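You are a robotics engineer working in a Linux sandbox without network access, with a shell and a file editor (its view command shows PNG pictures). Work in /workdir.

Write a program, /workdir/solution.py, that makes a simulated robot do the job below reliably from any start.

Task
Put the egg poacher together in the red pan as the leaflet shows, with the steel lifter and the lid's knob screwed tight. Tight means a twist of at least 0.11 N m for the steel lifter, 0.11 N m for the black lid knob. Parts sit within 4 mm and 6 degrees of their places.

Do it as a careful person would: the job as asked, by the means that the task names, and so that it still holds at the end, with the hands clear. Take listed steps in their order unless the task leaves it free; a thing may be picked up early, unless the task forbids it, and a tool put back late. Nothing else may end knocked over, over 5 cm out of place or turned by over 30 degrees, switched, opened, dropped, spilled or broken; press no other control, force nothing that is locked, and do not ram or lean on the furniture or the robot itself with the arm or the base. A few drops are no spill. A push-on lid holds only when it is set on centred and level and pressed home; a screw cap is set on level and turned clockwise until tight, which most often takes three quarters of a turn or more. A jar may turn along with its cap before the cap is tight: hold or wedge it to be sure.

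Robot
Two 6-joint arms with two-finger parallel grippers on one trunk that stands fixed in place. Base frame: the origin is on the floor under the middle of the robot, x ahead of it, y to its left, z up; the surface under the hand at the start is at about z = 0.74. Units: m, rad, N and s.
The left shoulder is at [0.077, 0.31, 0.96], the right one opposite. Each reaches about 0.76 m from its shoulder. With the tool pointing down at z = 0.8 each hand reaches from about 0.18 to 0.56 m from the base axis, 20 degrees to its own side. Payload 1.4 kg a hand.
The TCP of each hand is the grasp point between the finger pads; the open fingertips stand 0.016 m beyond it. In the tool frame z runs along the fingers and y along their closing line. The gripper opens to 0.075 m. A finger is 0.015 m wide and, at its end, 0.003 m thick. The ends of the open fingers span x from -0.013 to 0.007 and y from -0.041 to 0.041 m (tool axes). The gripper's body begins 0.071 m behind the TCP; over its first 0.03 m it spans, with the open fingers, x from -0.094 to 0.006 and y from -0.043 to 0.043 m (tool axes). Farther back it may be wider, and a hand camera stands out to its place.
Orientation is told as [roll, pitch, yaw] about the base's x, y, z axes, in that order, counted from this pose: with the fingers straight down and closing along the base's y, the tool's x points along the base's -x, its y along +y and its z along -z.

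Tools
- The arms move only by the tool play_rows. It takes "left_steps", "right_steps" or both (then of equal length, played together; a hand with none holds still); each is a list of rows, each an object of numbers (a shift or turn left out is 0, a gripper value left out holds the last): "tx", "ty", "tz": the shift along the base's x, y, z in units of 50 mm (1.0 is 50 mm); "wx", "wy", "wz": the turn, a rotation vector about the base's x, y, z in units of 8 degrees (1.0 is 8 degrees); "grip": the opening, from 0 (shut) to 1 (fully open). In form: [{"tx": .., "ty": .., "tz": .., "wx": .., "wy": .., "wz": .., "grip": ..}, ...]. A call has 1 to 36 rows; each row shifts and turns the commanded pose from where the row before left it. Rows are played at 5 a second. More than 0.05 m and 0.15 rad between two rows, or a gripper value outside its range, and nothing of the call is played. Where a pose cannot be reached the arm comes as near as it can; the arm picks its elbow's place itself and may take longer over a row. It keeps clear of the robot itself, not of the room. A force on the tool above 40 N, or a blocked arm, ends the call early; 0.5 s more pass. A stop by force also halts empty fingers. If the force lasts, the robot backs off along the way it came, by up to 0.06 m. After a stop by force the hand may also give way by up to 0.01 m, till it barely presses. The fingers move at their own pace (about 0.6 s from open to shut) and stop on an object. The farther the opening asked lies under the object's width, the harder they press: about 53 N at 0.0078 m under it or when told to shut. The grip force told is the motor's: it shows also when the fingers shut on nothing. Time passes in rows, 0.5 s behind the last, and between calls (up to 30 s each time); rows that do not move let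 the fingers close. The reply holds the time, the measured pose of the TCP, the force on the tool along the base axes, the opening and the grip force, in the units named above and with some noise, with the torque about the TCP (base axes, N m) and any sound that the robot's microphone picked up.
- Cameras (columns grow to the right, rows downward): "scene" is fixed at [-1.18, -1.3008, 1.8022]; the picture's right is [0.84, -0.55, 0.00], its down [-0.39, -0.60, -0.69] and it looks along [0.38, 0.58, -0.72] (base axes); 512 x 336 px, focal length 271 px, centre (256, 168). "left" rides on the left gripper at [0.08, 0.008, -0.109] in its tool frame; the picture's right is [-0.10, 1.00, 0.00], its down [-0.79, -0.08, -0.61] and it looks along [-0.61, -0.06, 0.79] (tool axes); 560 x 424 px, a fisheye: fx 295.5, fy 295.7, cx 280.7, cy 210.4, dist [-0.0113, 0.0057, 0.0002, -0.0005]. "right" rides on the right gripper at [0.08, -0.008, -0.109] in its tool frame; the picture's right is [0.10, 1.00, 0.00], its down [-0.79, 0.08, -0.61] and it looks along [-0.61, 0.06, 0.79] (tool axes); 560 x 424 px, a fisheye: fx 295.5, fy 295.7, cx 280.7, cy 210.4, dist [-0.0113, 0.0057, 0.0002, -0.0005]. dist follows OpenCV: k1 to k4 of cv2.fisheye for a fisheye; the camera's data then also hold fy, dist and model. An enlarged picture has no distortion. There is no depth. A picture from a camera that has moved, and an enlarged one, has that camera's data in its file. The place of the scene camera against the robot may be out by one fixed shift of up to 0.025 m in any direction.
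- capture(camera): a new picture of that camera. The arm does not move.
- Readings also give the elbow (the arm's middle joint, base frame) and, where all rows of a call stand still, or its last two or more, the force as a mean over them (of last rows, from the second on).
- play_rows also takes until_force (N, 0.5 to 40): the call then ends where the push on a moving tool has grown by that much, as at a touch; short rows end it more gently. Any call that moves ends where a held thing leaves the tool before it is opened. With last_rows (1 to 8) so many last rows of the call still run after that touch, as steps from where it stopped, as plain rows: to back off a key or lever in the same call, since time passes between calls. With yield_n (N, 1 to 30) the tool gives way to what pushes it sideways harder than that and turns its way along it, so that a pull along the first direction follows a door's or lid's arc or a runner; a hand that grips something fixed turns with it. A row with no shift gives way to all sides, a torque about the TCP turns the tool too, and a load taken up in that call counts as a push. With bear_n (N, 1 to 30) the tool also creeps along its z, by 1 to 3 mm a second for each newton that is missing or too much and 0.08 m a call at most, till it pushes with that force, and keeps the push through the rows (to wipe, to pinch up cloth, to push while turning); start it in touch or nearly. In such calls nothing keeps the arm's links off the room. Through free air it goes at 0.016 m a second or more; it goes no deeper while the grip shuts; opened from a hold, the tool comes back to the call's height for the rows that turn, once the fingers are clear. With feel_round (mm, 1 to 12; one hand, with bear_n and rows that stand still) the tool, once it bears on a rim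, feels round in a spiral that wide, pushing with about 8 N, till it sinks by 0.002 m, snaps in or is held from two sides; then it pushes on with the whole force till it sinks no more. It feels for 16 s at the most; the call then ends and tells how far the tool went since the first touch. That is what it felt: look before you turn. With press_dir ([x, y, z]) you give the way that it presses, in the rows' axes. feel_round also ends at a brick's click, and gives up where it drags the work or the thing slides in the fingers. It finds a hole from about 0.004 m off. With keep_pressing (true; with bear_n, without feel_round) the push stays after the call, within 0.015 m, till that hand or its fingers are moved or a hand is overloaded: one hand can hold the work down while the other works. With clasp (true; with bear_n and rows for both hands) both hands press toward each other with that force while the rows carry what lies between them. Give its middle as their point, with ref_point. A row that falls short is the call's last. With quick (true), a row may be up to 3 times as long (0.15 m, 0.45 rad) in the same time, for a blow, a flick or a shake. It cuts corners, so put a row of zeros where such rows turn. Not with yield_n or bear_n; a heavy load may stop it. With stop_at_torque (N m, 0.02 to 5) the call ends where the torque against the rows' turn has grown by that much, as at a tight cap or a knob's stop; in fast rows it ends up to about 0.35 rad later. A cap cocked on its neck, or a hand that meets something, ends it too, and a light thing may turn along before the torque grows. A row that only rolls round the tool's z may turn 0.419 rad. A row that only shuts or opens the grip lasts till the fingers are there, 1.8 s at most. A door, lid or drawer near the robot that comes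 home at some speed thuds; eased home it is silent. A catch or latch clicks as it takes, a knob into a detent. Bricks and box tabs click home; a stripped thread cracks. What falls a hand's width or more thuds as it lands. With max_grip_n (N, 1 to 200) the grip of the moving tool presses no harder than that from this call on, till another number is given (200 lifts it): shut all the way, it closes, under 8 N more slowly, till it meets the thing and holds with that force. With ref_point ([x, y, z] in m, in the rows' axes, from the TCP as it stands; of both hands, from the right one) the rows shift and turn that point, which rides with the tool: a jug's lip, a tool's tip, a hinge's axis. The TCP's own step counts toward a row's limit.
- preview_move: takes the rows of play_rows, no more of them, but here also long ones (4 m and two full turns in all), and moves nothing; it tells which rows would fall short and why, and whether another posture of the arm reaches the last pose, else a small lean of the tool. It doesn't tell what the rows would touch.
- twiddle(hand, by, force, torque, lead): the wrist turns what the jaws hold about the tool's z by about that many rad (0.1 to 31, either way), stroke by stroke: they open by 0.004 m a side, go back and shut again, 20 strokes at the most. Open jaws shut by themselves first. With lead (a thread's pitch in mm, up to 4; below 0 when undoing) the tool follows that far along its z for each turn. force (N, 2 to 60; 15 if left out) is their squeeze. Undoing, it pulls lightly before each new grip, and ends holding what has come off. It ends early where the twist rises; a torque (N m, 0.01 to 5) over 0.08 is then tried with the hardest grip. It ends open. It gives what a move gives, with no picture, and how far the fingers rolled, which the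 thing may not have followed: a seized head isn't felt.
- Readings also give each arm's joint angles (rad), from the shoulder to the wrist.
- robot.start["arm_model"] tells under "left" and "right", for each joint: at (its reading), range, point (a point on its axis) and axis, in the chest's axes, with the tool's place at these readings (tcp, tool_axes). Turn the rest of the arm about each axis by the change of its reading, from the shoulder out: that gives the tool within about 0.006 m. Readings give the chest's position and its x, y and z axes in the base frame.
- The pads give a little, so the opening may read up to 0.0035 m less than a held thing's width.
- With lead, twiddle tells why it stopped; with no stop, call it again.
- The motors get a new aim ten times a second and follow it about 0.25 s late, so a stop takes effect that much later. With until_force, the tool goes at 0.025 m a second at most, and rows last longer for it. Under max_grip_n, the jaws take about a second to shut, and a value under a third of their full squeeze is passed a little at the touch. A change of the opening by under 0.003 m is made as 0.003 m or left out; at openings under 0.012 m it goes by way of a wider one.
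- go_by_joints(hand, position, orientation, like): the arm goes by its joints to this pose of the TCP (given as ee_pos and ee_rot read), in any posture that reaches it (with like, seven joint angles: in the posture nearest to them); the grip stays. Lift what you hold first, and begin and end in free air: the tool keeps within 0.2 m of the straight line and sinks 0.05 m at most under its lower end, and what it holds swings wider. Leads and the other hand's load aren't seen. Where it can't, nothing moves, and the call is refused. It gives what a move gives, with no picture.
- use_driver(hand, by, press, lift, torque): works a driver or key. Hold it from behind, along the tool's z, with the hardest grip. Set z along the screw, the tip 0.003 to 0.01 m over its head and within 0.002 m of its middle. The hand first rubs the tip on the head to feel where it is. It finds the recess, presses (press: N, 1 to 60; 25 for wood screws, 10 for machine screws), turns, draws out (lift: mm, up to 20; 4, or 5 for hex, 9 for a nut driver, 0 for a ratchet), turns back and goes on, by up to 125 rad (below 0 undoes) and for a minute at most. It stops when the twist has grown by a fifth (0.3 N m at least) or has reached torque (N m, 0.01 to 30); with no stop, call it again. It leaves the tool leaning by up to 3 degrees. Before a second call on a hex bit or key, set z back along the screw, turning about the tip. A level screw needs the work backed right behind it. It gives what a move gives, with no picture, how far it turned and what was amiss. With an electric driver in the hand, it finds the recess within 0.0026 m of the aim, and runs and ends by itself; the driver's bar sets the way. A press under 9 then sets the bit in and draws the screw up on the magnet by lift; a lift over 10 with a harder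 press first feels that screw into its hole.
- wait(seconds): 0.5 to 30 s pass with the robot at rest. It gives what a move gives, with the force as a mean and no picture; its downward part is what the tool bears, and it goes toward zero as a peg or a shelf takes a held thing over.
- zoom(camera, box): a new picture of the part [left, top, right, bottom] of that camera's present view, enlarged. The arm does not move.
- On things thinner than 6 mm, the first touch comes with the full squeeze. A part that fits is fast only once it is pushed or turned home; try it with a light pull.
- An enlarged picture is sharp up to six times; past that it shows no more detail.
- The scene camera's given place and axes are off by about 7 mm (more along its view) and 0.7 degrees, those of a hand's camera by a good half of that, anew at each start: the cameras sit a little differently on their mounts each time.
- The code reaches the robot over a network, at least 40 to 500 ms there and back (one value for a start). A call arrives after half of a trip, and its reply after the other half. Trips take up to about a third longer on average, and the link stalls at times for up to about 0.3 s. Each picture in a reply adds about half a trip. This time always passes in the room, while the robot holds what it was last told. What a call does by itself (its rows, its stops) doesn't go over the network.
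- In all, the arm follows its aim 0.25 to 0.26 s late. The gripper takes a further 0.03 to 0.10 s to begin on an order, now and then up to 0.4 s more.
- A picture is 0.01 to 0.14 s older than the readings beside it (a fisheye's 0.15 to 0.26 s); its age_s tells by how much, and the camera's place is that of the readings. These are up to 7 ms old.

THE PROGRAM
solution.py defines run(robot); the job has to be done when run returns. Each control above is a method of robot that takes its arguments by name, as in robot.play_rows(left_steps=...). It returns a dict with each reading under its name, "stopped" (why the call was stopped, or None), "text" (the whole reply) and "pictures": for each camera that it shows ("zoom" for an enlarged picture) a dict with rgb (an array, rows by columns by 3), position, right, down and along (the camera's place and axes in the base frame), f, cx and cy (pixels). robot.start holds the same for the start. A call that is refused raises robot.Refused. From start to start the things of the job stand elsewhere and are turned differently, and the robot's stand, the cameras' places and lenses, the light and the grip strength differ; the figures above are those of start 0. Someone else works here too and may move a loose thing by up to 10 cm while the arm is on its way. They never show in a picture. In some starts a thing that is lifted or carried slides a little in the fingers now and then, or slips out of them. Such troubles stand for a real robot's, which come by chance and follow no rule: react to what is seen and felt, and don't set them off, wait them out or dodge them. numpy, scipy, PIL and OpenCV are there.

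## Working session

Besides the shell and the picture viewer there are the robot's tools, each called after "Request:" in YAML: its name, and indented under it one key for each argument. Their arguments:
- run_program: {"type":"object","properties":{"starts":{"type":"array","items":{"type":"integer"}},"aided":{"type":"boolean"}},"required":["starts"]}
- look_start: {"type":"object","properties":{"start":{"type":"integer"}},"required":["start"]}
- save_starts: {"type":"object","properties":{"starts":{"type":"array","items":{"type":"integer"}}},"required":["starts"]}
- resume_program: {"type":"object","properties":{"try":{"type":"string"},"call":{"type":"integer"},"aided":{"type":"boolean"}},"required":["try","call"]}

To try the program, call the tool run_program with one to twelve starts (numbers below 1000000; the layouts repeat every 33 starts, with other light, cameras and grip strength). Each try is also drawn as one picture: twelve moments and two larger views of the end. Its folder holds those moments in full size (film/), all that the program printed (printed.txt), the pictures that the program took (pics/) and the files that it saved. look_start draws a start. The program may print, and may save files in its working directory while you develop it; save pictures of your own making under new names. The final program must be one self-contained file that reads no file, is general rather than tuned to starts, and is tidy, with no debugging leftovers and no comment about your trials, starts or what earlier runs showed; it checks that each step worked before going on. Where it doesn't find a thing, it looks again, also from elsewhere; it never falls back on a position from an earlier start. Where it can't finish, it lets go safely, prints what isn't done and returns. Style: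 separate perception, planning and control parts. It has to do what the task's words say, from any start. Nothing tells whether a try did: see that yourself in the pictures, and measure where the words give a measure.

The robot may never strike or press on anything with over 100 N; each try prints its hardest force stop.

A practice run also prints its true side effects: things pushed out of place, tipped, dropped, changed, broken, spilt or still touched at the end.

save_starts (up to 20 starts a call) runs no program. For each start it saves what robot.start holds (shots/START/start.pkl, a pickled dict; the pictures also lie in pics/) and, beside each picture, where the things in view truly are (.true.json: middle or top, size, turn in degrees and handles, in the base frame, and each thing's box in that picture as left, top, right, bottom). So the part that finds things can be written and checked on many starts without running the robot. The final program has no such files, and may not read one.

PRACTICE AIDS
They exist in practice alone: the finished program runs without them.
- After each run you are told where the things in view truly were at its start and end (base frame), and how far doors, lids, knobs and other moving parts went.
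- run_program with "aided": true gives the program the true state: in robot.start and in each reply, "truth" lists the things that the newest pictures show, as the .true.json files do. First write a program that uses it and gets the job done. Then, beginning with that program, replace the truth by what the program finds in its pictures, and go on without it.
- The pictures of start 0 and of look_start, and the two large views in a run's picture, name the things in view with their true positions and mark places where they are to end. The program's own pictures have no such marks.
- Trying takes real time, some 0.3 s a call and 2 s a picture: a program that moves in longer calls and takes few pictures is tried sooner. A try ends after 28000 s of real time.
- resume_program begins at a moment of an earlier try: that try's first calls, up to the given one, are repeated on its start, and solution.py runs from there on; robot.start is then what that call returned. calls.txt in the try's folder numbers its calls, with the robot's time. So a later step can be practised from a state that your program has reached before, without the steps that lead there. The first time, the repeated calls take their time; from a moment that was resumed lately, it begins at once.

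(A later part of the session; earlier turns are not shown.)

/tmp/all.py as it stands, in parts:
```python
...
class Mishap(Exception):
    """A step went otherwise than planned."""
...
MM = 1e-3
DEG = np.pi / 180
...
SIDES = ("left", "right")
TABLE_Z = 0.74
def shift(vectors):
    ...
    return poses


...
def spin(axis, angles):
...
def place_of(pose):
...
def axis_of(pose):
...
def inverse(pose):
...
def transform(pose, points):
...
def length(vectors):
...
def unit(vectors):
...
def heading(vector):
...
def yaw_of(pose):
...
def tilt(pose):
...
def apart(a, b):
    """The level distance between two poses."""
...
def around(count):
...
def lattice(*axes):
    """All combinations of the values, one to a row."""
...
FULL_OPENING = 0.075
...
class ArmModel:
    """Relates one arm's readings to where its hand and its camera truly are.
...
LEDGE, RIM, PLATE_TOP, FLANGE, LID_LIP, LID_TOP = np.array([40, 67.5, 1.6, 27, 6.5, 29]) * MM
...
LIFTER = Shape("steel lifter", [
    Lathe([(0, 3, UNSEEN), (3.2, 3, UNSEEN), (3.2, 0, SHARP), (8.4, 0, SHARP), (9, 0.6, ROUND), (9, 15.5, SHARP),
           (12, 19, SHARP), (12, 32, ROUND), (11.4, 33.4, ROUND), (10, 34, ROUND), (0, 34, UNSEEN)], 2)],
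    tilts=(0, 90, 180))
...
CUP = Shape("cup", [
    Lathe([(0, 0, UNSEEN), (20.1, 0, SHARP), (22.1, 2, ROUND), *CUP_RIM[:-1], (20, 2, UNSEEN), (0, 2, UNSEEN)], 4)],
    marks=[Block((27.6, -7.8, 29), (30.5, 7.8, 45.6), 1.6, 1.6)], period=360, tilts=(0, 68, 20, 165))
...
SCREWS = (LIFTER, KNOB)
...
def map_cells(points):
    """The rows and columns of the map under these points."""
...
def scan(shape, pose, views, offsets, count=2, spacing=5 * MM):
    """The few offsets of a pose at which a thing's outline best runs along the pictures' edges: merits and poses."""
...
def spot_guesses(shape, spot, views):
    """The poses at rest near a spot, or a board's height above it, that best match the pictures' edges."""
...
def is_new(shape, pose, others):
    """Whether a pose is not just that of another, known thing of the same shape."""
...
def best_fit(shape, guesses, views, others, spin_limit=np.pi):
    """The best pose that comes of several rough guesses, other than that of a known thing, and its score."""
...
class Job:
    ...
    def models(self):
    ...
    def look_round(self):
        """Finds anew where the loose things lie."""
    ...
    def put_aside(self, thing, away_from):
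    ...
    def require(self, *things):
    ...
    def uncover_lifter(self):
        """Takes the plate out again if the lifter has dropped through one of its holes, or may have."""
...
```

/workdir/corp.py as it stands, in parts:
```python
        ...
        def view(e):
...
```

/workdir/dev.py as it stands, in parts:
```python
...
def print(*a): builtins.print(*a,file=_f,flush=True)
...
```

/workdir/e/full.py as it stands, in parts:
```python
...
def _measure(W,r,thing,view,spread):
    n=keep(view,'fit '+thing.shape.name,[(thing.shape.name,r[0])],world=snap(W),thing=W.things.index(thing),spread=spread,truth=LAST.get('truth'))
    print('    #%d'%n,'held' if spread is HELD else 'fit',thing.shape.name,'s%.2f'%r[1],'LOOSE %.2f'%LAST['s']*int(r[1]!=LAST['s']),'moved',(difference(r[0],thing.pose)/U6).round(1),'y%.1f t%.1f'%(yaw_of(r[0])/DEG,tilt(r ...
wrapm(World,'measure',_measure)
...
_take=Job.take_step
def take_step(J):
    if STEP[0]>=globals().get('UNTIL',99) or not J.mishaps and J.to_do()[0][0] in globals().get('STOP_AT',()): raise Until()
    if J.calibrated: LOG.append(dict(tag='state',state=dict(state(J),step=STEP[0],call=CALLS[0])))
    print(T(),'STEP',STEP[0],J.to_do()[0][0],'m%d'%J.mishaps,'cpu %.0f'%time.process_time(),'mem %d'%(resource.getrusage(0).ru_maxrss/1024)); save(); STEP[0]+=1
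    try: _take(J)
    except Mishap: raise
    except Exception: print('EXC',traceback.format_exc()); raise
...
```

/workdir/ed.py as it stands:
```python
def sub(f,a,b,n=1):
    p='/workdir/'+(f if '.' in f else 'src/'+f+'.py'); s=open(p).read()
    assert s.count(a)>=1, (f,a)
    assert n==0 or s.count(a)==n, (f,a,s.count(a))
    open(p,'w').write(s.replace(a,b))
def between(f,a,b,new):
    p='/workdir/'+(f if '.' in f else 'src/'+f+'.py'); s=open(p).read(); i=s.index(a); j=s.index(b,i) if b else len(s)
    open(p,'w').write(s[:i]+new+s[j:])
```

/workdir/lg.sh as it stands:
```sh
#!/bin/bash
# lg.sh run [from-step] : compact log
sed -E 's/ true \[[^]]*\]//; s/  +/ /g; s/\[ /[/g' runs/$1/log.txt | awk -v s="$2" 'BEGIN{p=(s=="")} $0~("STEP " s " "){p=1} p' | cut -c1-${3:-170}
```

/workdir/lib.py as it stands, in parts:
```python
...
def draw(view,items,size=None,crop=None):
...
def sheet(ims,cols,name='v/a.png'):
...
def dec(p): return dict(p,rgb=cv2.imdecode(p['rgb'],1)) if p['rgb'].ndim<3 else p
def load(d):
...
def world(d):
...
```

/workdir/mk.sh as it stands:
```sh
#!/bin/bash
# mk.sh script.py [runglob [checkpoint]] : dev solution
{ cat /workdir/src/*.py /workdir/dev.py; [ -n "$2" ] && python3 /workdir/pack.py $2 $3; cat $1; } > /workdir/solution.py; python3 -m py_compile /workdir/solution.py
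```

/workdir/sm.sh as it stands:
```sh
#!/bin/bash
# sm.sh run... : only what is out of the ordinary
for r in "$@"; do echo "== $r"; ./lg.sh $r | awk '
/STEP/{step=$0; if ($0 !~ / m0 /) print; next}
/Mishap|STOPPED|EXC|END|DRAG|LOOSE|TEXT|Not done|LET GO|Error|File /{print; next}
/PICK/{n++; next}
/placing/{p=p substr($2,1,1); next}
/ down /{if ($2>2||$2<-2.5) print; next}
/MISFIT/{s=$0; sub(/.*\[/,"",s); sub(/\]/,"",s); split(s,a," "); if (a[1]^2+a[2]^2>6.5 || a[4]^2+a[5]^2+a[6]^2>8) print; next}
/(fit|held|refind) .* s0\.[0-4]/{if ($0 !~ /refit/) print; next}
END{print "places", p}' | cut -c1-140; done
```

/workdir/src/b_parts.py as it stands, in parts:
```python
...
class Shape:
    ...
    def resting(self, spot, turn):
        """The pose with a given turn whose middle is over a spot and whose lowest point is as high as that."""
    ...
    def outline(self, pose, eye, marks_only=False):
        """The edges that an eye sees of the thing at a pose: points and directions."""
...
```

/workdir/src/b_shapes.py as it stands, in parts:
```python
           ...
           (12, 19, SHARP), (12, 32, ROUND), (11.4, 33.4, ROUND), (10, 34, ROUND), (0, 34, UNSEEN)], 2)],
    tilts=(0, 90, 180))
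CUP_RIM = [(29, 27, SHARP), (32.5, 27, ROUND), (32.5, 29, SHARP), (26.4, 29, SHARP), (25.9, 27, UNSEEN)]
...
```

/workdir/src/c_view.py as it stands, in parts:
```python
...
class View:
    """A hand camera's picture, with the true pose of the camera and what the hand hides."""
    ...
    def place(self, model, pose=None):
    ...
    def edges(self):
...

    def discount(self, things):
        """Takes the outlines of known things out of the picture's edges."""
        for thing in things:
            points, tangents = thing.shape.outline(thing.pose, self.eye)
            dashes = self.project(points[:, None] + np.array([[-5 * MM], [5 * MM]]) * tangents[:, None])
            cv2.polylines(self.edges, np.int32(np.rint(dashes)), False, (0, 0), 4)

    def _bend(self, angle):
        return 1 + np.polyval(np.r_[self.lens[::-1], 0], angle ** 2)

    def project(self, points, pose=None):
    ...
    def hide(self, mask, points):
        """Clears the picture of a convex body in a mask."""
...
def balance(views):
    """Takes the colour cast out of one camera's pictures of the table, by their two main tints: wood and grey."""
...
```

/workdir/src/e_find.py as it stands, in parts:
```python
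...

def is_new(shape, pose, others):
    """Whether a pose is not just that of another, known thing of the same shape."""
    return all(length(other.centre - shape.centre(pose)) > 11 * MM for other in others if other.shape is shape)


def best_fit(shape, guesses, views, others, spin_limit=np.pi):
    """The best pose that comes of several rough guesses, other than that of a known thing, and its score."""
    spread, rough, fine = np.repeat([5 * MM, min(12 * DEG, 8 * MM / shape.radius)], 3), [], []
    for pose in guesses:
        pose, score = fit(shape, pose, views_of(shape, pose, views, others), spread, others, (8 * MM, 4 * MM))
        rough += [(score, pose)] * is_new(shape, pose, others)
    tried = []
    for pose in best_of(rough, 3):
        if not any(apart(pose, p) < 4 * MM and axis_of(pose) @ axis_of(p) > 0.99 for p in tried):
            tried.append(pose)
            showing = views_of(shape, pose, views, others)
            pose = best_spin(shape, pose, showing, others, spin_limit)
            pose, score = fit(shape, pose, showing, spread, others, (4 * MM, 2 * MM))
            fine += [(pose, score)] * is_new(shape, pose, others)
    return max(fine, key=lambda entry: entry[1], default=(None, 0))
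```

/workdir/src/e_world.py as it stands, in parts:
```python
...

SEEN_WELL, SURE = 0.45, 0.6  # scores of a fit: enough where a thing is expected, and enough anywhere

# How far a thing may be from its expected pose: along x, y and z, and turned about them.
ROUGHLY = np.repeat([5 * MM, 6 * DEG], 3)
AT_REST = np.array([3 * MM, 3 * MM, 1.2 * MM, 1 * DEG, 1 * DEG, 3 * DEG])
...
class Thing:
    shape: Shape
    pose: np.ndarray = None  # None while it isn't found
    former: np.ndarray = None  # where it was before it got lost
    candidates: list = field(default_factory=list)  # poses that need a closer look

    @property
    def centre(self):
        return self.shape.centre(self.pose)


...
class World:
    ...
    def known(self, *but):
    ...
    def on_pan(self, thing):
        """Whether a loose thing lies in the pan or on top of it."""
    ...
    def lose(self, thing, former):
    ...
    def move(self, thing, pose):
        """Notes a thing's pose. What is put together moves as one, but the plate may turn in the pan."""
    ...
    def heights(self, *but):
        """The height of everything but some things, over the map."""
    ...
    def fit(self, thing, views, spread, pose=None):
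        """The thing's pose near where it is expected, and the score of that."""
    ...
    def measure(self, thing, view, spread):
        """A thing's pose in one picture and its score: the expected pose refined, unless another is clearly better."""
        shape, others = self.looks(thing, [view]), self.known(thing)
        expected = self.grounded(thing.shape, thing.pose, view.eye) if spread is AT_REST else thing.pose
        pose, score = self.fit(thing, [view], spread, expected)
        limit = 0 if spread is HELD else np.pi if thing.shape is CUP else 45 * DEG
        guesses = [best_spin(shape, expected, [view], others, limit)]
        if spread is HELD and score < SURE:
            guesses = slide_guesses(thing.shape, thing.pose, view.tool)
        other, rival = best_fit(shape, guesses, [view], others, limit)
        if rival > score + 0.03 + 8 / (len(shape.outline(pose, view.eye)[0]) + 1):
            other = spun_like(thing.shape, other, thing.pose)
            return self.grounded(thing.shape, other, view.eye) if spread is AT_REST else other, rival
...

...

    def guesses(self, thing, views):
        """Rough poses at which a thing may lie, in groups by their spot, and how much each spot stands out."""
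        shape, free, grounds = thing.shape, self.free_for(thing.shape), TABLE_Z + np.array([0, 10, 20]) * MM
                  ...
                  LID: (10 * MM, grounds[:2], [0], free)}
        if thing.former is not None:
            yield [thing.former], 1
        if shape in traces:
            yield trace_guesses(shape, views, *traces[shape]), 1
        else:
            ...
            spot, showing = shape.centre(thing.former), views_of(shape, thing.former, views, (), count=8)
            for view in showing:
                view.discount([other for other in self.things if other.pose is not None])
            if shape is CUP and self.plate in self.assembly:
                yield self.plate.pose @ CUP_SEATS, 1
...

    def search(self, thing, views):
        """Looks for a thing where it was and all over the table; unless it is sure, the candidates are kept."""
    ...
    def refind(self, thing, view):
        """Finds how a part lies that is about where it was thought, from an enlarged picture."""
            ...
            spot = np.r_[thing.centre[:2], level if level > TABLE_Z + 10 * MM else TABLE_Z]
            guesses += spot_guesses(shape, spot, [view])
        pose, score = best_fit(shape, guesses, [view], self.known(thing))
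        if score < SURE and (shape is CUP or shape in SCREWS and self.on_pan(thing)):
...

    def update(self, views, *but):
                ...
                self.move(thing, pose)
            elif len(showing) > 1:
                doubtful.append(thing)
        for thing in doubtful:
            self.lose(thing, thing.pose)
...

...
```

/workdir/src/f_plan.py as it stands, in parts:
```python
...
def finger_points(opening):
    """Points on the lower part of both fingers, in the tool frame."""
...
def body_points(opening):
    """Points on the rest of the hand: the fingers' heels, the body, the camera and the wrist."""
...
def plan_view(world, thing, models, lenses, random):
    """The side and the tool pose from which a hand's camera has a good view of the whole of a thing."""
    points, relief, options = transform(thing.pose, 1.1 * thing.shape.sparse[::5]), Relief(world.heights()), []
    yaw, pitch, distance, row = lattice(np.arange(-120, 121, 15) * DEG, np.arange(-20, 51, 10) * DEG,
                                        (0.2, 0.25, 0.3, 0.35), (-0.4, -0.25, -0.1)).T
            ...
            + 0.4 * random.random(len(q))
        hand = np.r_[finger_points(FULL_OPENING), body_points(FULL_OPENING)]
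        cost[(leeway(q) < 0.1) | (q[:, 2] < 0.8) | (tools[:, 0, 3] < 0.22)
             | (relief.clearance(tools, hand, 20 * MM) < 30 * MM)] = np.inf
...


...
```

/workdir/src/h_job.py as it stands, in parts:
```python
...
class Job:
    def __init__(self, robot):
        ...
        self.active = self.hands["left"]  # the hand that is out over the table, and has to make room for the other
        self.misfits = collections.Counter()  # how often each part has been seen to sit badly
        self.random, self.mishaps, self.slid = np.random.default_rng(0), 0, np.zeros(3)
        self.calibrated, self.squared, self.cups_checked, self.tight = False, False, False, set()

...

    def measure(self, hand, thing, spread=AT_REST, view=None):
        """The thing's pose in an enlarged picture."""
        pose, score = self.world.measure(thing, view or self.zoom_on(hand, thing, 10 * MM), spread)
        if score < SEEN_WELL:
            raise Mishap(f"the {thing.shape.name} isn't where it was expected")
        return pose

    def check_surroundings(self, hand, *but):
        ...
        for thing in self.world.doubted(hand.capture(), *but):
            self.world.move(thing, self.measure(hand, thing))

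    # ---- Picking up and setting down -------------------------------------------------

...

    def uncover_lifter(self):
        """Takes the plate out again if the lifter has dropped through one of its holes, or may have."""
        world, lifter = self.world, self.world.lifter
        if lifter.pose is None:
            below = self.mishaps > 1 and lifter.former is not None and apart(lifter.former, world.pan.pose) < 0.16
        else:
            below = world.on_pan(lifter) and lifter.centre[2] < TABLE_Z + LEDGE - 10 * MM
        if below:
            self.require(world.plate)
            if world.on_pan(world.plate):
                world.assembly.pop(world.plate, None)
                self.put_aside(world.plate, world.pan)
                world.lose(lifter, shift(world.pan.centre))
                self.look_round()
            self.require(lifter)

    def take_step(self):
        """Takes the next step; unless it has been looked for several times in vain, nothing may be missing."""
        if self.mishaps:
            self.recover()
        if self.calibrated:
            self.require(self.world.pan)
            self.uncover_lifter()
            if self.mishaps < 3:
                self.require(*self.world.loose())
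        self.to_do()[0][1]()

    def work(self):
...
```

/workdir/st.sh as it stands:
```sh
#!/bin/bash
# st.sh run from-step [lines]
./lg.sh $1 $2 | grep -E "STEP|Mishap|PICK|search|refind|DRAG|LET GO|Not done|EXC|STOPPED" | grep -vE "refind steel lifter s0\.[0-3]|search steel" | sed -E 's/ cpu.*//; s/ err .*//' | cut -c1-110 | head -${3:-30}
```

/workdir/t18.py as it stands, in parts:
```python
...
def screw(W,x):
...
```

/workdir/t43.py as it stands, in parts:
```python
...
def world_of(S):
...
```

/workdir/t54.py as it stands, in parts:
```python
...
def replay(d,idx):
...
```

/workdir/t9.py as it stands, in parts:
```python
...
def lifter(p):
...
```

View /workdir/v/a.png

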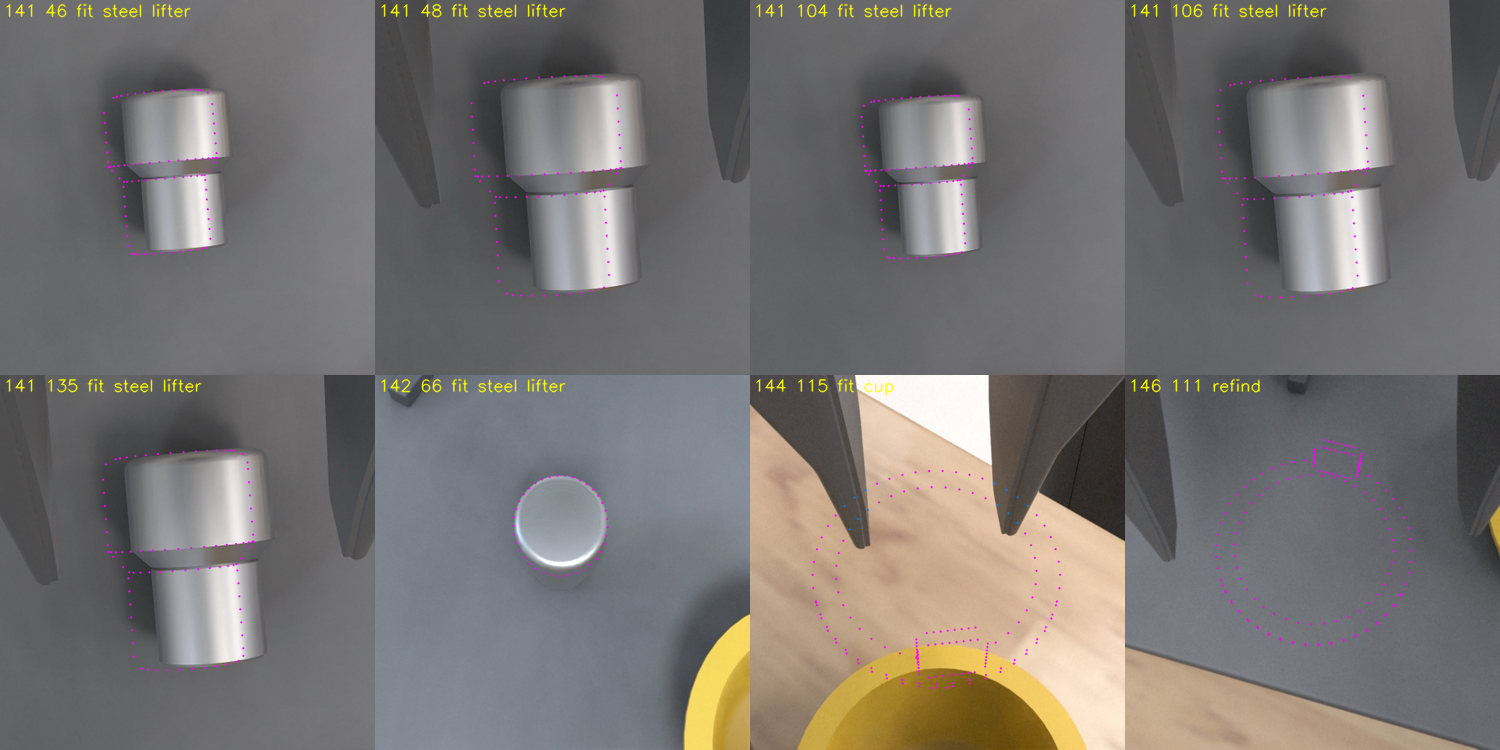

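```bash
cd /workdir && export OMP_NUM_THREADS=1 OPENBLAS_NUM_THREADS=1 && rm -rf src_old10 && cp -r src src_old10 && cat > /tmp/e5.py <<'EOF'
from ed import *
sub('e_world','''        pose, score = self.fit(thing, [view], spread, expected)
        limit = 0''','''        fits = [self.fit(thing, [view], spread, expected)]
        if shape in SCREWS and fits[0][1] < SURE + 0.1:  # shadows and gleams beside its edges mislead a coarse search
            starts = shift(lattice((0, 3, -3), (0, 3, -3), [0]) * MM) @ expected
            fits += [fit(shape, start, [view], spread, others, (2.5 * MM, 1.5 * MM)) for start in starts]
        pose, score = max(fits, key=lambda entry: entry[1])
        limit = 0''')
between('e_find','def is_new(','def best_fit(','''def has_room(shape, pose, others):
    """Whether a pose is neither just that of another thing of the same shape, nor a screw's in the wall of a cup."""
    if shape in SCREWS:
        core = transform(pose, np.outer((8, 17, 26), Z) * MM)[:, None]
        return all(length(transform(cup.pose, CUP.sparse) - core).min() > 6 * MM for cup in others if cup.shape is CUP)
    return all(length(other.centre - shape.centre(pose)) > 11 * MM for other in others if other.shape is shape)


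''')
sub('e_find','is_new(','has_room(',2); sub('e_world','is_new(','has_room(')
sub('e_find','"""The best pose that comes of several rough guesses, other than that of a known thing, and its score."""','"""The best pose that comes of several rough guesses and has room among the other things, and its score."""')
between('c_view','''    def discount(''','''    def _bend(''','''    def discount(self, things):
        """Takes the outlines of known things out of the picture's edges, and the inside of known cups."""
        for thing in things:
            points, tangents = thing.shape.outline(thing.pose, self.eye)
            dashes = self.project(points[:, None] + np.array([[-5 * MM], [5 * MM]]) * tangents[:, None])
            cv2.polylines(self.edges, np.int32(np.rint(dashes)), False, (0, 0), round(self.f / 75))

''')
sub('e_world','''            guesses += spot_guesses(shape, spot, [view])
''','''            view.discount([other for other in self.known(thing) if apart(other.pose, thing.pose) < 0.2])
            guesses += spot_guesses(shape, spot, [view])
''')
EOF
PYTHONPATH=. python3 /tmp/e5.py; cat > t79.py <<'EOF'
from t54 import *
np.set_printoptions(precision=3)
for W,th,v,e in replay('042_start147',[103,128,164,193,224,226]):
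    if e['tag']=='refind' and th.centre[1]>0: pass
    s=W.refind(th,v); print(e['tag'],round(s,2),th.centre,round(yaw_of(th.pose)/DEG),round(tilt(th.pose)/DEG))
for W,th,v,e in replay('042_start141',[46,48,75,77,104,106,135]):
    p,s=W.measure(th,v,AT_REST); print(round(s,2),LIFTER.centre(p),LIFTER.centre(e['items'][0][1]))
EOF
python3 t79.py
```

```text
refind 0 [0.468 0.315 0.77 ] -164 77
refind 0.32 [0.453 0.299 0.783] -72 64
refind 0.31 [0.487 0.33  0.748] -103 75
refind 0.28 [0.449 0.298 0.78 ] -71 66
refind 0 [0.474 0.322 0.762] -153 88
fit steel lifter 0 [0.482 0.327 0.762] -28 95
0.67 [0.318 0.27  0.761] [0.319 0.273 0.761]
0.73 [0.318 0.271 0.761] [0.32  0.276 0.762]
0.68 [0.318 0.27  0.762] [0.32  0.273 0.762]
0.7 [0.318 0.271 0.761] [0.32  0.275 0.761]
0.68 [0.318 0.27  0.761] [0.319 0.273 0.762]
0.71 [0.318 0.271 0.761] [0.32  0.276 0.761]
0.7 [0.318 0.271 0.761] [0.319 0.274 0.761]
```

```bash
cd /workdir && export OMP_NUM_THREADS=1 OPENBLAS_NUM_THREADS=1 && cat > t80.py <<'EOF'
from t54 import *
np.set_printoptions(precision=3)
ims=[]
for W,th,v,e in replay('042_start147',[103,164,224,226]):
    cup=min(W.cups,key=lambda c:apart(c.pose,th.pose))
    true=LIFTER.resting(np.array([0.484,0.33,0.75]),spin(Z,-40*DEG)@spin(Y,90*DEG))
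    best=max((fit(LIFTER,shift((dx*MM,dy*MM,0))@LIFTER.resting(np.array([0.484,0.33,0.75]),spin(Z,a*DEG)@spin(Y,85*DEG)),[v],ROUGHLY,W.known(th),(4*MM,2*MM)) for a in (-50,-35,-20,130,145,160) for dx in (-4,0,4) for dy in (-4,0,4)),key=lambda x:x[1])
    p=best[0]; print(round(best[1],2),LIFTER.centre(p),yaw_of(p)/DEG,heading(axis_of(p))/DEG,tilt(p)/DEG,has_room(LIFTER,p,W.known(th)),cup.centre)
    ims.append(draw(v,[(LIFTER,p),(CUP,cup.pose)],375))
    v.discount([cup]); m=np.hypot(*np.moveaxis(v.edges,-1,0)); ims.append(cv2.resize(np.uint8(np.dstack([m]*3)*255)[::-1,::-1],(375,375)))
sheet(ims[::2]+ims[1::2],4)
EOF
python3 t80.py
```

```text
0.53 [0.483 0.329 0.763] -17.556736155243886 -4.409091229459658 80.67152147517491 True [0.463 0.298 0.77 ]
0.43 [0.483 0.331 0.762] -14.979694316164547 -4.322515965296838 81.01560363167245 True [0.461 0.297 0.772]
0.54 [0.483 0.329 0.763] -14.958196856130751 -4.614935250178845 81.01166286526795 True [0.463 0.298 0.77 ]
0.63 [0.483 0.329 0.761] -13.712931212668899 -3.988412889525883 80.01210500085456 True [0.463 0.298 0.77 ]
```

View /workdir/v/a.png

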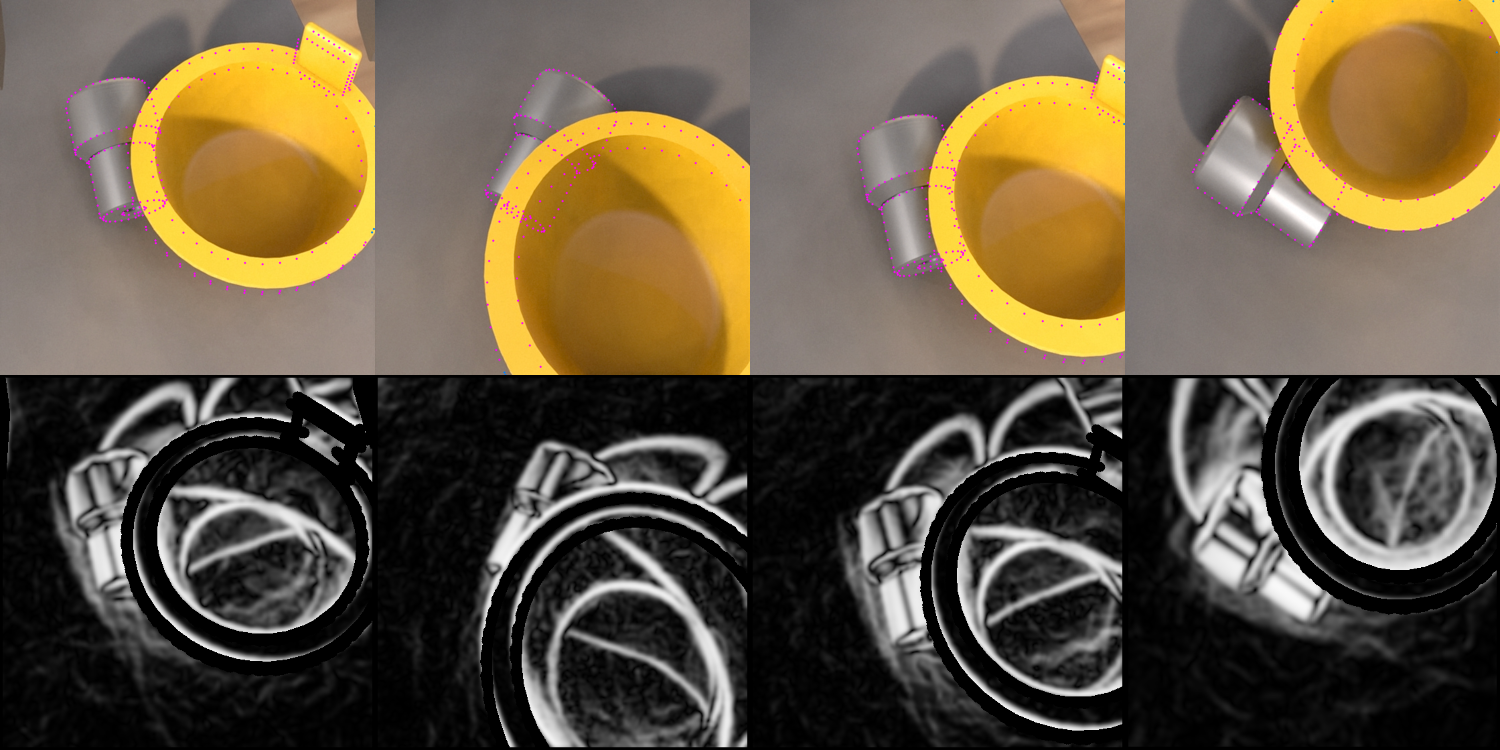

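```bash
cd /workdir && export OMP_NUM_THREADS=1 OPENBLAS_NUM_THREADS=1 && cat > /tmp/e6.py <<'EOF'
from ed import *
sub('c_view','''        """Takes the outlines of known things out of the picture's edges, and the inside of known cups."""
''','''        """Takes the outlines of known things out of the picture's edges."""
''')
sub('e_world','''    def guesses(self, thing, views):
''','''    def discount(self, thing, views):
        """Takes the edges of all other things out of some views, with the shadows inside the loose cups."""
        others = [other for other in self.things if other.pose is not None and other is not thing]
        for view in views:
            view.discount([other for other in others if apart(other.pose, view.pose) < 0.3 + other.shape.radius])
            for cup in others:
                if cup.shape is CUP and thing.shape in SCREWS and cup not in self.assembly:
                    view.hide(view.edges, transform(cup.pose, CUP.sparse))

    def guesses(self, thing, views):
''')
sub('e_world','''            view.discount([other for other in self.known(thing) if apart(other.pose, thing.pose) < 0.2])
''','''            self.discount(thing, [view])
''')
sub('e_world','''            for view in showing:
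                view.discount([other for other in self.things if other.pose is not None])
''','')
sub('e_world','''        if thing.former is not None:
            yield [thing.former], 1
''','''        if thing.former is not None:
            yield [thing.former], 1
            self.discount(thing, views)
''')
sub('e_world','''    candidates: list = field(default_factory=list)  # poses that need a closer look
''','''    candidates: list = field(default_factory=list)  # poses that need a closer look
    suspect: bool = False  # whether a close look has failed to show it at its pose
''')
sub('e_world','''            elif len(showing) > 1:
                doubtful.append(thing)
''','''            elif len(showing) > 1 or thing.suspect:
                doubtful.append(thing)
            thing.suspect = False
''')
sub('h_job','''    def measure(self, hand, thing, spread=AT_REST, view=None):''','''    def measure(self, hand, thing, spread=AT_REST, view=None, least=SEEN_WELL):''')
sub('h_job','''        if score < SEEN_WELL:
            raise Mishap(f"the {thing.shape.name} isn't where it was expected")
''','''        thing.suspect = score < least
        if thing.suspect:
            raise Mishap(f"the {thing.shape.name} isn't where it was expected")
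''')
sub('h_job','''            self.world.move(thing, self.measure(hand, thing))

    # ---- Picking''','''            self.world.move(thing, self.measure(hand, thing, least=GLIMPSED if thing.shape in SCREWS else SEEN_WELL))

    # ---- Picking''')
sub('e_world','''SEEN_WELL, SURE = 0.45, 0.6  # scores of a fit: enough where a thing is expected, and enough anywhere
''','''# Scores of a fit: enough for a thing that is only passed, for one that is where it was expected, and for any.
GLIMPSED, SEEN_WELL, SURE = 0.35, 0.45, 0.6
''')
sub('f_plan','''        hand = np.r_[finger_points(FULL_OPENING), body_points(FULL_OPENING)]
''','''        if not thing.shape.large:
            rays = points[::4, None] - sight[:, None, None] * np.array([[0.02], [0.035], [0.05], [0.08]])
            cost += 5 * (rays[..., 2] < others[map_cells(rays)]).any(-1).mean(-1)
''')
sub('f_plan','''    yaw, pitch, distance, row = lattice(''','''    others, hand = world.heights(thing), np.r_[finger_points(FULL_OPENING), body_points(FULL_OPENING)]
    yaw, pitch, distance, row = lattice(''')
EOF
PYTHONPATH=. python3 /tmp/e6.py; python3 t79.py | head -6; cat t43.py | head -20; cat > t81.py <<'EOF'
from t43 import *
np.set_printoptions(precision=3)
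d='runs/042_start147'; L=pickle.load(open(d+'/log.pkl','rb'))
cal=[e for e in L if e['tag']=='cal'][-1]; models={s:ArmModel(s,*cal['models'][s]) for s in SIDES}
groups=sorted({e['group'] for e in L if e['tag']=='resurvey'})
for g in groups[1:6]:
    V=[]
    for e in L:
        if e.get('group')==g and e['tag']=='resurvey':
            v=View(dec(e['pic']),models[e['side']],e['opening']);v.place(models[e['side']],e['pose']);V.append(v)
    for s in SIDES: balance([v for v in V if v.side==s])
    W=world_of([x for x in L[g:] if x['tag']=='mapped'][0]['state']); t=time.time()
    W.search(W.lifter,V)
    print(g,'%.0fs'%(time.time()-t),[int(length(LIFTER.centre(p)-(0.483,0.329,0.762))/MM) for p in W.lifter.candidates or [W.lifter.pose]],flush=True)
    W.lifter.pose=LIFTER.resting(np.array([0.483,0.329,0.75]),spin(Z,-4*DEG)@spin(Y,81*DEG))
    side,tool=plan_view(W,W.lifter,models,{s:[v for v in V if v.side==s][0] for s in SIDES},np.random.default_rng(g)); print('   eye',place_of(tool@models[side].mount))
EOF
python3 t81.py
```

```text
refind 0.48 [0.484 0.329 0.761] -42 84
refind 0.21 [0.453 0.299 0.783] -72 64
refind 0.32 [0.487 0.33  0.748] -103 75
refind 0.13 [0.449 0.298 0.78 ] -71 66
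refind 0 [0.474 0.322 0.762] -153 88
fit steel lifter 0.51 [0.482 0.327 0.762] -26 95
from lib import *
def groups(d):
    L=pickle.load(open(d+'/log.pkl','rb')); G={}
    for i,e in enumerate(L):
        if e['tag'] in('survey','resurvey'): G.setdefault(e['group'],[]).append(e)
    out=[]
    for g,es in G.items():
        n=g+len(es); models={s:ArmModel(s,*L[n]['models'][s]) for s in SIDES}; V=[]
        for e in es:
            v=View(dec(e['pic']),models[e['side']],e['opening']);v.place(models[e['side']],e['pose']);V.append(v)
        for s in SIDES:
            if any(v.side==s for v in V): balance([v for v in V if v.side==s])
        yield V,L[n+1],L
def world_of(S):
    W=World()
    for t,p,f in zip(W.things,S['poses'],S['former']): t.pose=p; t.former=f
    W.assembly={W.things[k]:p for k,p in S['asm'].items()}
    W.table,W.cloth,W.rack=(np.unpackbits(m)[:W.table.size].reshape(W.table.shape)>0 for m in S['maps']); return W
if __name__=='__main__':
  ims=[]
74 39s [15, 99, 206, 92, 90, 155, 346, 110, 141]
   eye [0.449 0.403 0.944]
105 35s [206, 92, 94, 97, 100, 143, 150, 163, 356]
   eye [0.469 0.409 0.944]
137 37s [124, 99, 101, 93, 152, 143, 118, 346, 200]
   eye [0.449 0.403 0.944]
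169 35s [100, 122, 96, 82, 162, 69, 146, 210, 132]
   eye [0.449 0.403 0.944]
201 34s [157, 96, 68, 10, 121, 96, 142, 357, 164]
   eye [0.444 0.408 0.941]
```

```bash
cd /workdir && export OMP_NUM_THREADS=1 OPENBLAS_NUM_THREADS=1 && cat > t82.py <<'EOF'
from t54 import *
np.set_printoptions(precision=3)
true=LIFTER.resting(np.array([0.483,0.329,0.75]),spin(Z,-4*DEG)@spin(Y,81*DEG)); c=LIFTER.centre(true)
for W,th,v,e in replay('042_start147',[103,164,224,226]):
    W.discount(th,[v]); spot=np.r_[th.centre[:2],TABLE_Z]; steps=np.arange(-20,21,2); offsets=lattice(steps,steps,(0,5,10))*MM
    for lean in (90,85,81):
        poses=LIFTER.resting(spot,spin(Z,around(30))@spin(Y,lean*DEG))
        found=sorted([x for p in poses for x in scan(LIFTER,p,[v],offsets)],key=lambda x:-x[0])
        ray=unit(c-v.eye)
        ok=[k for k,(m,p) in enumerate(found) if length(np.cross(LIFTER.centre(p)-c,ray))<4*MM and axis_of(p)@axis_of(true)>0.95]
        print(lean,ok,[round(found[k][0],2) for k in ok],round(found[0][0],2),[round(fit(LIFTER,found[k][1],[v],np.repeat([5*MM,12*DEG],3),W.known(th),(8*MM,4*MM))[1],2) for k in ok])
    G=spot_guesses(LIFTER,spot,[v]); R=[fit(LIFTER,p,[v],np.repeat([5*MM,12*DEG],3),W.known(th),(8*MM,4*MM)) for p in G]
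    print('  ',[(round(float(s),2),int(length(LIFTER.centre(p)-c)/MM),has_room(LIFTER,p,W.known(th))) for p,s in sorted(R,key=lambda x:-x[1])[:6]])
EOF
python3 t82.py
```

```text
90 [32, 37] [np.float64(0.12), np.float64(0.12)] 0.26 [np.float32(0.62), np.float32(0.54)]
85 [5, 9, 21, 45] [np.float64(0.18), np.float64(0.17), np.float64(0.15), np.float64(0.1)] 0.22 [np.float32(0.6), np.float32(0.53), np.float32(0.6), np.float32(0.6)]
81 [1, 7, 21, 24] [np.float64(0.19), np.float64(0.17), np.float64(0.13), np.float64(0.13)] 0.21 [np.float32(0.62), np.float32(0.63), np.float32(0.56), np.float32(0.59)]
   [(0.45, 11, False), (0.41, 4, True), (0.38, 13, False), (0.37, 16, False), (0.35, 16, False), (0.33, 10, True)]
90 [] [] 0.23 []
85 [43, 50] [np.float64(0.11), np.float64(0.1)] 0.23 [np.float32(0.36), np.float32(0.34)]
81 [25, 41] [np.float64(0.14), np.float64(0.11)] 0.26 [np.float32(0.41), np.float32(0.48)]
   [(0.35, 13, True), (0.33, 11, True), (0.33, 6, True), (0.33, 9, False), (0.32, 12, True), (0.31, 11, True)]
90 [29, 42, 45] [np.float64(0.15), np.float64(0.13), np.float64(0.13)] 0.26 [np.float32(0.63), np.float32(0.61), np.float32(0.6)]
85 [7, 24, 31, 42] [np.float64(0.2), np.float64(0.17), np.float64(0.15), np.float64(0.12)] 0.25 [np.float32(0.61), np.float32(0.64), np.float32(0.6), np.float32(0.62)]
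81 [3, 21, 34, 44] [np.float64(0.2), np.float64(0.16), np.float64(0.14), np.float64(0.12)] 0.22 [np.float32(0.62), np.float32(0.65), np.float32(0.6), np.float32(0.54)]
   [(0.46, 15, True), (0.38, 11, False), (0.36, 12, True), (0.36, 14, False), (0.34, 8, False), (0.34, 14, False)]
90 [4, 9, 30] [np.float64(0.24), np.float64(0.22), np.float64(0.16)] 0.32 [np.float32(0.6), np.float32(0.62), np.float32(0.68)]
85 [0, 3, 7, 31] [np.float64(0.34), np.float64(0.25), np.float64(0.23), np.float64(0.15)] 0.34 [np.float32(0.69), np.float32(0.61), np.float32(0.63), np.float32(0.48)]
81 [0, 2, 12, 32] [np.float64(0.36), np.float64(0.3), np.float64(0.22), np.float64(0.17)] 0.36 [np.float32(0.7), np.float32(0.61), np.float32(0.64), np.float32(0.63)]
   [(0.62, 3, False), (0.6, 4, False), (0.57, 3, True), (0.57, 4, True), (0.53, 3, True), (0.47, 10, False)]
```

```bash
cd /workdir && export OMP_NUM_THREADS=1 OPENBLAS_NUM_THREADS=1 && cat > /tmp/e7.py <<'EOF'
from ed import *
sub('b_shapes','tilts=(0, 90, 180))','tilts=(0, 90, 81, 180))')
sub('e_find','''- core).min() > 6 * MM for cup''','''- core).min() > 4 * MM for cup''')
between('h_job','''    def uncover_lifter(self):''','''    def take_step(''','''    def uncover_lifter(self):
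        """Takes the plate out again if the lifter has dropped through one of its holes, or may have."""
        world, lifter = self.world, self.world.lifter
        if lifter.pose is None:
            below = self.mishaps > 1 and lifter.former is not None and apart(lifter.former, world.pan.pose) < 0.16
        else:
            below = world.on_pan(lifter) and lifter.centre[2] < TABLE_Z + LEDGE - 10 * MM
        if below:
            self.require(world.plate)
            if world.on_pan(world.plate):
                world.assembly.pop(world.plate, None)
                self.put_aside(world.plate, world.pan)
                world.lose(lifter, shift(world.pan.centre))
                self.look_round()

    def look_under_cups(self, screw):
        """Puts aside the nearest cup that hasn't been moved yet, as a lost screw may have rolled under its rim."""
        cups = [cup for cup in self.world.cups if cup.pose is not None and cup not in self.world.assembly
                and cup not in self.lifted and screw.former is not None and apart(cup.pose, screw.former) < 0.3]
        if cups:
            cup = min(cups, key=lambda cup: apart(cup.pose, screw.former))
            self.lifted.add(cup)
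            screw.former = screw.former @ shift(place_of(inverse(screw.former) @ cup.pose))
            self.put_aside(cup, cup)
            self.look_round()

''')
sub('h_job','''            self.uncover_lifter()
''','''            self.uncover_lifter()
            if self.world.lifter.pose is None and self.mishaps > 2:
                self.look_under_cups(self.world.lifter)
''')
sub('h_job','''        self.misfits = collections.Counter()  # how often each part has been seen to sit badly
''','''        self.misfits = collections.Counter()  # how often each part has been seen to sit badly
        self.lifted = set()  # the cups that have been put aside to look under them
''')
EOF
PYTHONPATH=. python3 /tmp/e7.py; python3 t79.py | head -6; (python3 t71.py src > /tmp/o71.txt &) ; python3 t81.py | grep -v eye; cat /tmp/o71.txt
```

```text
refind 0.58 [0.483 0.329 0.762] -31 81
refind 0.24 [0.453 0.299 0.783] -72 64
refind 0.32 [0.487 0.33  0.748] -103 75
refind 0.16 [0.449 0.298 0.78 ] -71 66
refind 0.6 [0.483 0.329 0.761] -16 81
fit steel lifter 0.67 [0.483 0.329 0.761] -14 79
74 36s [16, 98, 157, 206, 92, 90, 346, 151, 110]
105 42s [203, 97, 92, 94, 344, 100, 143, 149, 159]
137 40s [124, 99, 101, 91, 153, 152, 9, 356, 208]
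169 38s [100, 122, 96, 82, 162, 69, 147, 210, 132]
201 35s [98, 157, 68, 10, 121, 96, 142, 354, 146]
```

```bash
cd /workdir && export OMP_NUM_THREADS=1 OPENBLAS_NUM_THREADS=1 && cat > /tmp/e8.py <<'EOF'
from ed import *
between('h_job','''    def uncover_lifter(self):''','''    def take_step(''','''    def uncover_lifter(self):
        """Takes away what the lifter lies under, or may: it drops through the plate's holes and rolls under rims."""
        world, lifter = self.world, self.world.lifter
        lost = lifter.pose is None and lifter.former is not None
        if lost:
            in_pan = self.mishaps > 1 and apart(lifter.former, world.pan.pose) < 0.16
        else:
            in_pan = lifter.pose is not None and world.on_pan(lifter) and lifter.centre[2] < TABLE_Z + LEDGE - 10 * MM
        covers = [cup for cup in world.cups if lost and self.mishaps > 2 and cup.pose is not None
                  and cup not in self.lifted and apart(cup.pose, lifter.former) < 0.3]
        if in_pan:
            self.require(world.plate)
        if in_pan and world.on_pan(world.plate):
            self.look_under(world.plate, world.pan)
        elif covers:
            cup = min(covers, key=lambda cover: apart(cover.pose, lifter.former))
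            self.look_under(cup, cup)
        if in_pan or covers:
            self.require(lifter)

    def look_under(self, cover, spot):
        """Puts a thing aside and looks for the lifter, most closely where another thing, or that one, has stood."""
        centre = spot.centre
        self.world.assembly.pop(cover, None)
        self.lifted.add(cover)
        self.put_aside(cover, spot)
        self.world.lose(self.world.lifter, shift(centre))
        self.look_round()

''')
sub('h_job','''            if self.world.lifter.pose is None and self.mishaps > 2:
                self.look_under_cups(self.world.lifter)
''','')
sub('h_job','# the cups that have been put aside to look under them','# what has been put aside to look under it')
EOF
PYTHONPATH=. python3 /tmp/e8.py; cat /tmp/o71.txt; grep -n "put_aside" src/*.py
```

```text
src/h_job.py:280:    def put_aside(self, thing, away_from):
src/h_job.py:291:            self.put_aside(other, world.pan)
src/h_job.py:300:                self.put_aside(other, thing)
src/h_job.py:532:        self.put_aside(cover, spot)
```

```bash
cd /workdir && cat pack.py; sleep 100; cat /tmp/o71.txt; { echo 'UNTIL=11'; cat e/full.py; } > /tmp/x.py && ./mk.sh /tmp/x.py 042_start147 4 && python3 -c "import runpy; g=runpy.run_path('solution.py'); print(g['STATE']['call'],g['STATE']['step'],g['STATE']['flags'])"; sed -n 188,194p runs/042_start147/calls.txt | cut -c1-160
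```

```text
import pickle,zlib,base64,sys,glob
d=glob.glob('runs/'+sys.argv[1])[0]
L=pickle.load(open(d+'/log.pkl','rb')); S=[e['state'] for e in L if e['tag']=='state' and e['state']['step']==int(sys.argv[2])][0]
print('STATE=unpack(%r)'%base64.b64encode(zlib.compress(pickle.dumps(S))).decode()); print(d,'call',S['call'],file=sys.stderr)
src 156 156 1.8s []
191 4 (True, False, False, [], 2)
188 326.2 s play_rows
189 328.1 s play_rows
190 328.2 s zoom
191 331.0 s play_rows
192 332.0 s play_rows
193 333.0 s play_rows
194 335.5 s play_rowsruns/042_start147 call 191
```

Request:
resume_program:
  try: "042_start147"
  call: 191

```text
start 147: the program ran to its end; ended at 1639 s after 795 calls; force stops 0; side effects: none; picture: runs/043_start147/film.png
truly, at the start (base frame, m): red poacher pan middle [0.534, 0.09, 0.774], turned -90.0 degrees; cup plate middle [0.533, 0.454, 0.767], turned -93.0 degrees; poaching cup middle [0.342, 0.058, 0.763], turned -72.0 degrees; poaching cup middle [0.45, 0.298, 0.773], turned -59.0 degrees; poaching cup middle [0.499, -0.076, 0.773], turned -24.0 degrees; poaching cup middle [0.37, -0.256, 0.773], turned 171.0 degrees; glass lid middle [0.535, -0.251, 0.773], turned -90.0 degrees; steel lifter middle [0.621, 0.331, 0.762], turned -149.0 degrees; black lid knob middle [0.365, -0.109, 0.767], turned -120.0 degrees
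truly, at the end (base frame, m): red poacher pan middle [0.536, 0.089, 0.774], turned -90.0 degrees; cup plate middle [0.534, 0.09, 0.788], turned -90.0 degrees; poaching cup middle [0.57, 0.055, 0.778], turned -44.0 degrees; poaching cup middle [0.375, 0.161, 0.763], turned -83.0 degrees; poaching cup middle [0.57, 0.126, 0.778], turned 44.0 degrees; poaching cup middle [0.498, 0.126, 0.778], turned 135.0 degrees; glass lid middle [0.535, -0.251, 0.773], turned -90.0 degrees; steel lifter middle [0.534, 0.09, 0.799], turned -87.0 degrees; black lid knob middle [0.365, -0.109, 0.767], turned -120.0 degrees; grey draining board middle [0.483, 0.408, 0.749], turned -93.0 degrees; cream draining board middle [0.489, -0.205, 0.745], turned -90.0 degrees
```

```bash
cd /workdir; ./st.sh 043_start147 "" 50; ./sm.sh 043_start147 | cut -c1-150 | tail -12
```

```text
[191 0s] STEP 4 set the steel lifter on its stud m2
Mishap: the steel lifter isn't to be seen.
[258 488s] STEP 5 set the steel lifter on its stud m3
[322 636s] PICK cup [0.462, 0.297, 0.772] y-59 t0 cost 12.6
 #68 refind cup s0.82 [0.463, 0.296, 0.772] y-59 t1 
 #96 refind steel lifter s0.61 [0.484, 0.329, 0.762] y-3 t81 
[398 783s] PICK steel lifter [0.484, 0.329, 0.762] y-3 t81 cost 36.5
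 #99 refind steel lifter s0.58 [0.483, 0.331, 0.762] y-3 t81 
[441 843s] PICK steel lifter [0.462, 0.34, 0.762] y34 t90 cost 19.3
 #106 refind steel lifter s0.75 [0.461, 0.34, 0.762] y-53 t91 
[492 908s] PICK steel lifter [0.532, 0.286, 0.767] y-4 t0 cost 4.0
 #113 refind steel lifter s0.68 [0.531, 0.286, 0.767] y-4 t1 
[552 972s] STEP 6 screw the steel lifter tight m0
[748 1322s] STEP 7 square the cup plate in the pan m0
[779 1374s] STEP 8 put a cup in m0
[779 1374s] PICK cup [0.354, 0.057, 0.76] y-73 t1 cost 6.3
 #144 refind cup s0.81 [0.352, 0.057, 0.762] y-72 t2 
[835 1445s] STEP 9 put a cup in m0
[835 1445s] PICK cup [0.51, -0.075, 0.775] y-24 t1 cost 10.3
 #157 refind cup s0.82 [0.512, -0.076, 0.774] y-23 t1 
[883 1506s] STEP 10 put a cup in m0
[883 1506s] PICK cup [0.383, -0.256, 0.772] y171 t0 cost 9.5
 #170 refind cup s0.84 [0.383, -0.255, 0.772] y171 t0 
[931 1569s] PICK cup [0.406, -0.008, 0.763] y160 t0 cost 4.4
 #177 refind cup s0.81 [0.405, -0.011, 0.763] y159 t0 
Not done: put a cup in; check the cups; put the lid on; set the knob on its stud; screw the knob tight.
 #95 fit steel lifter s0.61 LOOSE 0.61 moved [0.1 -0. -0.1 0. 0. -0. ] y-2.9 t80.6 
 #98 fit steel lifter s0.60 LOOSE 0.60 moved [-1.3 -0.7 3.2 -0.1 -1.5 -0.6] y-3.3 t81.4 
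 #101 held steel lifter s0.56 LOOSE 0.56 moved [0. 0.3 -0.1 -0. 0. 0.2] y-4.3 t81.8 
 #108 held steel lifter s0.70 LOOSE 0.70 moved [0.9 0.1 -0.2 0. 0. 0.4] y-64.6 t91.4 
 #112 fit steel lifter s0.69 LOOSE 0.68 moved [0.8 -0.1 -0.3 -0. -1.2 -0.1] y-4.1 t0.7 
 #114 fit steel lifter s0.70 LOOSE 0.70 moved [0.4 1.2 0.3 -0.2 -0.5 -0. ] y-4.1 t0.3 
 #115 held steel lifter s0.64 LOOSE 0.64 moved [0.3 0.4 0.5 -0.6 -0.1 0. ] y-4.1 t1.2 
 #117 held steel lifter s0.70 LOOSE 0.70 moved [0.4 -0.7 -0.6 -0.2 0.1 0. ] y10.6 t0.2 
 #119 held steel lifter s0.68 LOOSE 0.68 moved [-0.2 0.3 0.5 0.2 -0.2 0. ] y10.7 t0.3 
Not done: put a cup in; check the cups; put the lid on; set the knob on its stud; screw the knob tight.
[986 1639s] END cpu 238 mem 430
places gssgggsg
```

```bash
cd /workdir && sed -i "s/int(r\[1\]!=LAST\['s'\])/int(r[1]>LAST['s']+0.08)/" e/full.py && ./mk.sh e/full.py && python3 -c "import runpy; runpy.run_path('solution.py')" && ls runs/042_start139 && du -sh runs && df -h . | tail -1
```

```text
calls.txt
film
film.png
log.pkl
log.txt
pics
printed.txt
solution.py
10G	runs
/dev/vda        252G   13G   70G  15% /
```

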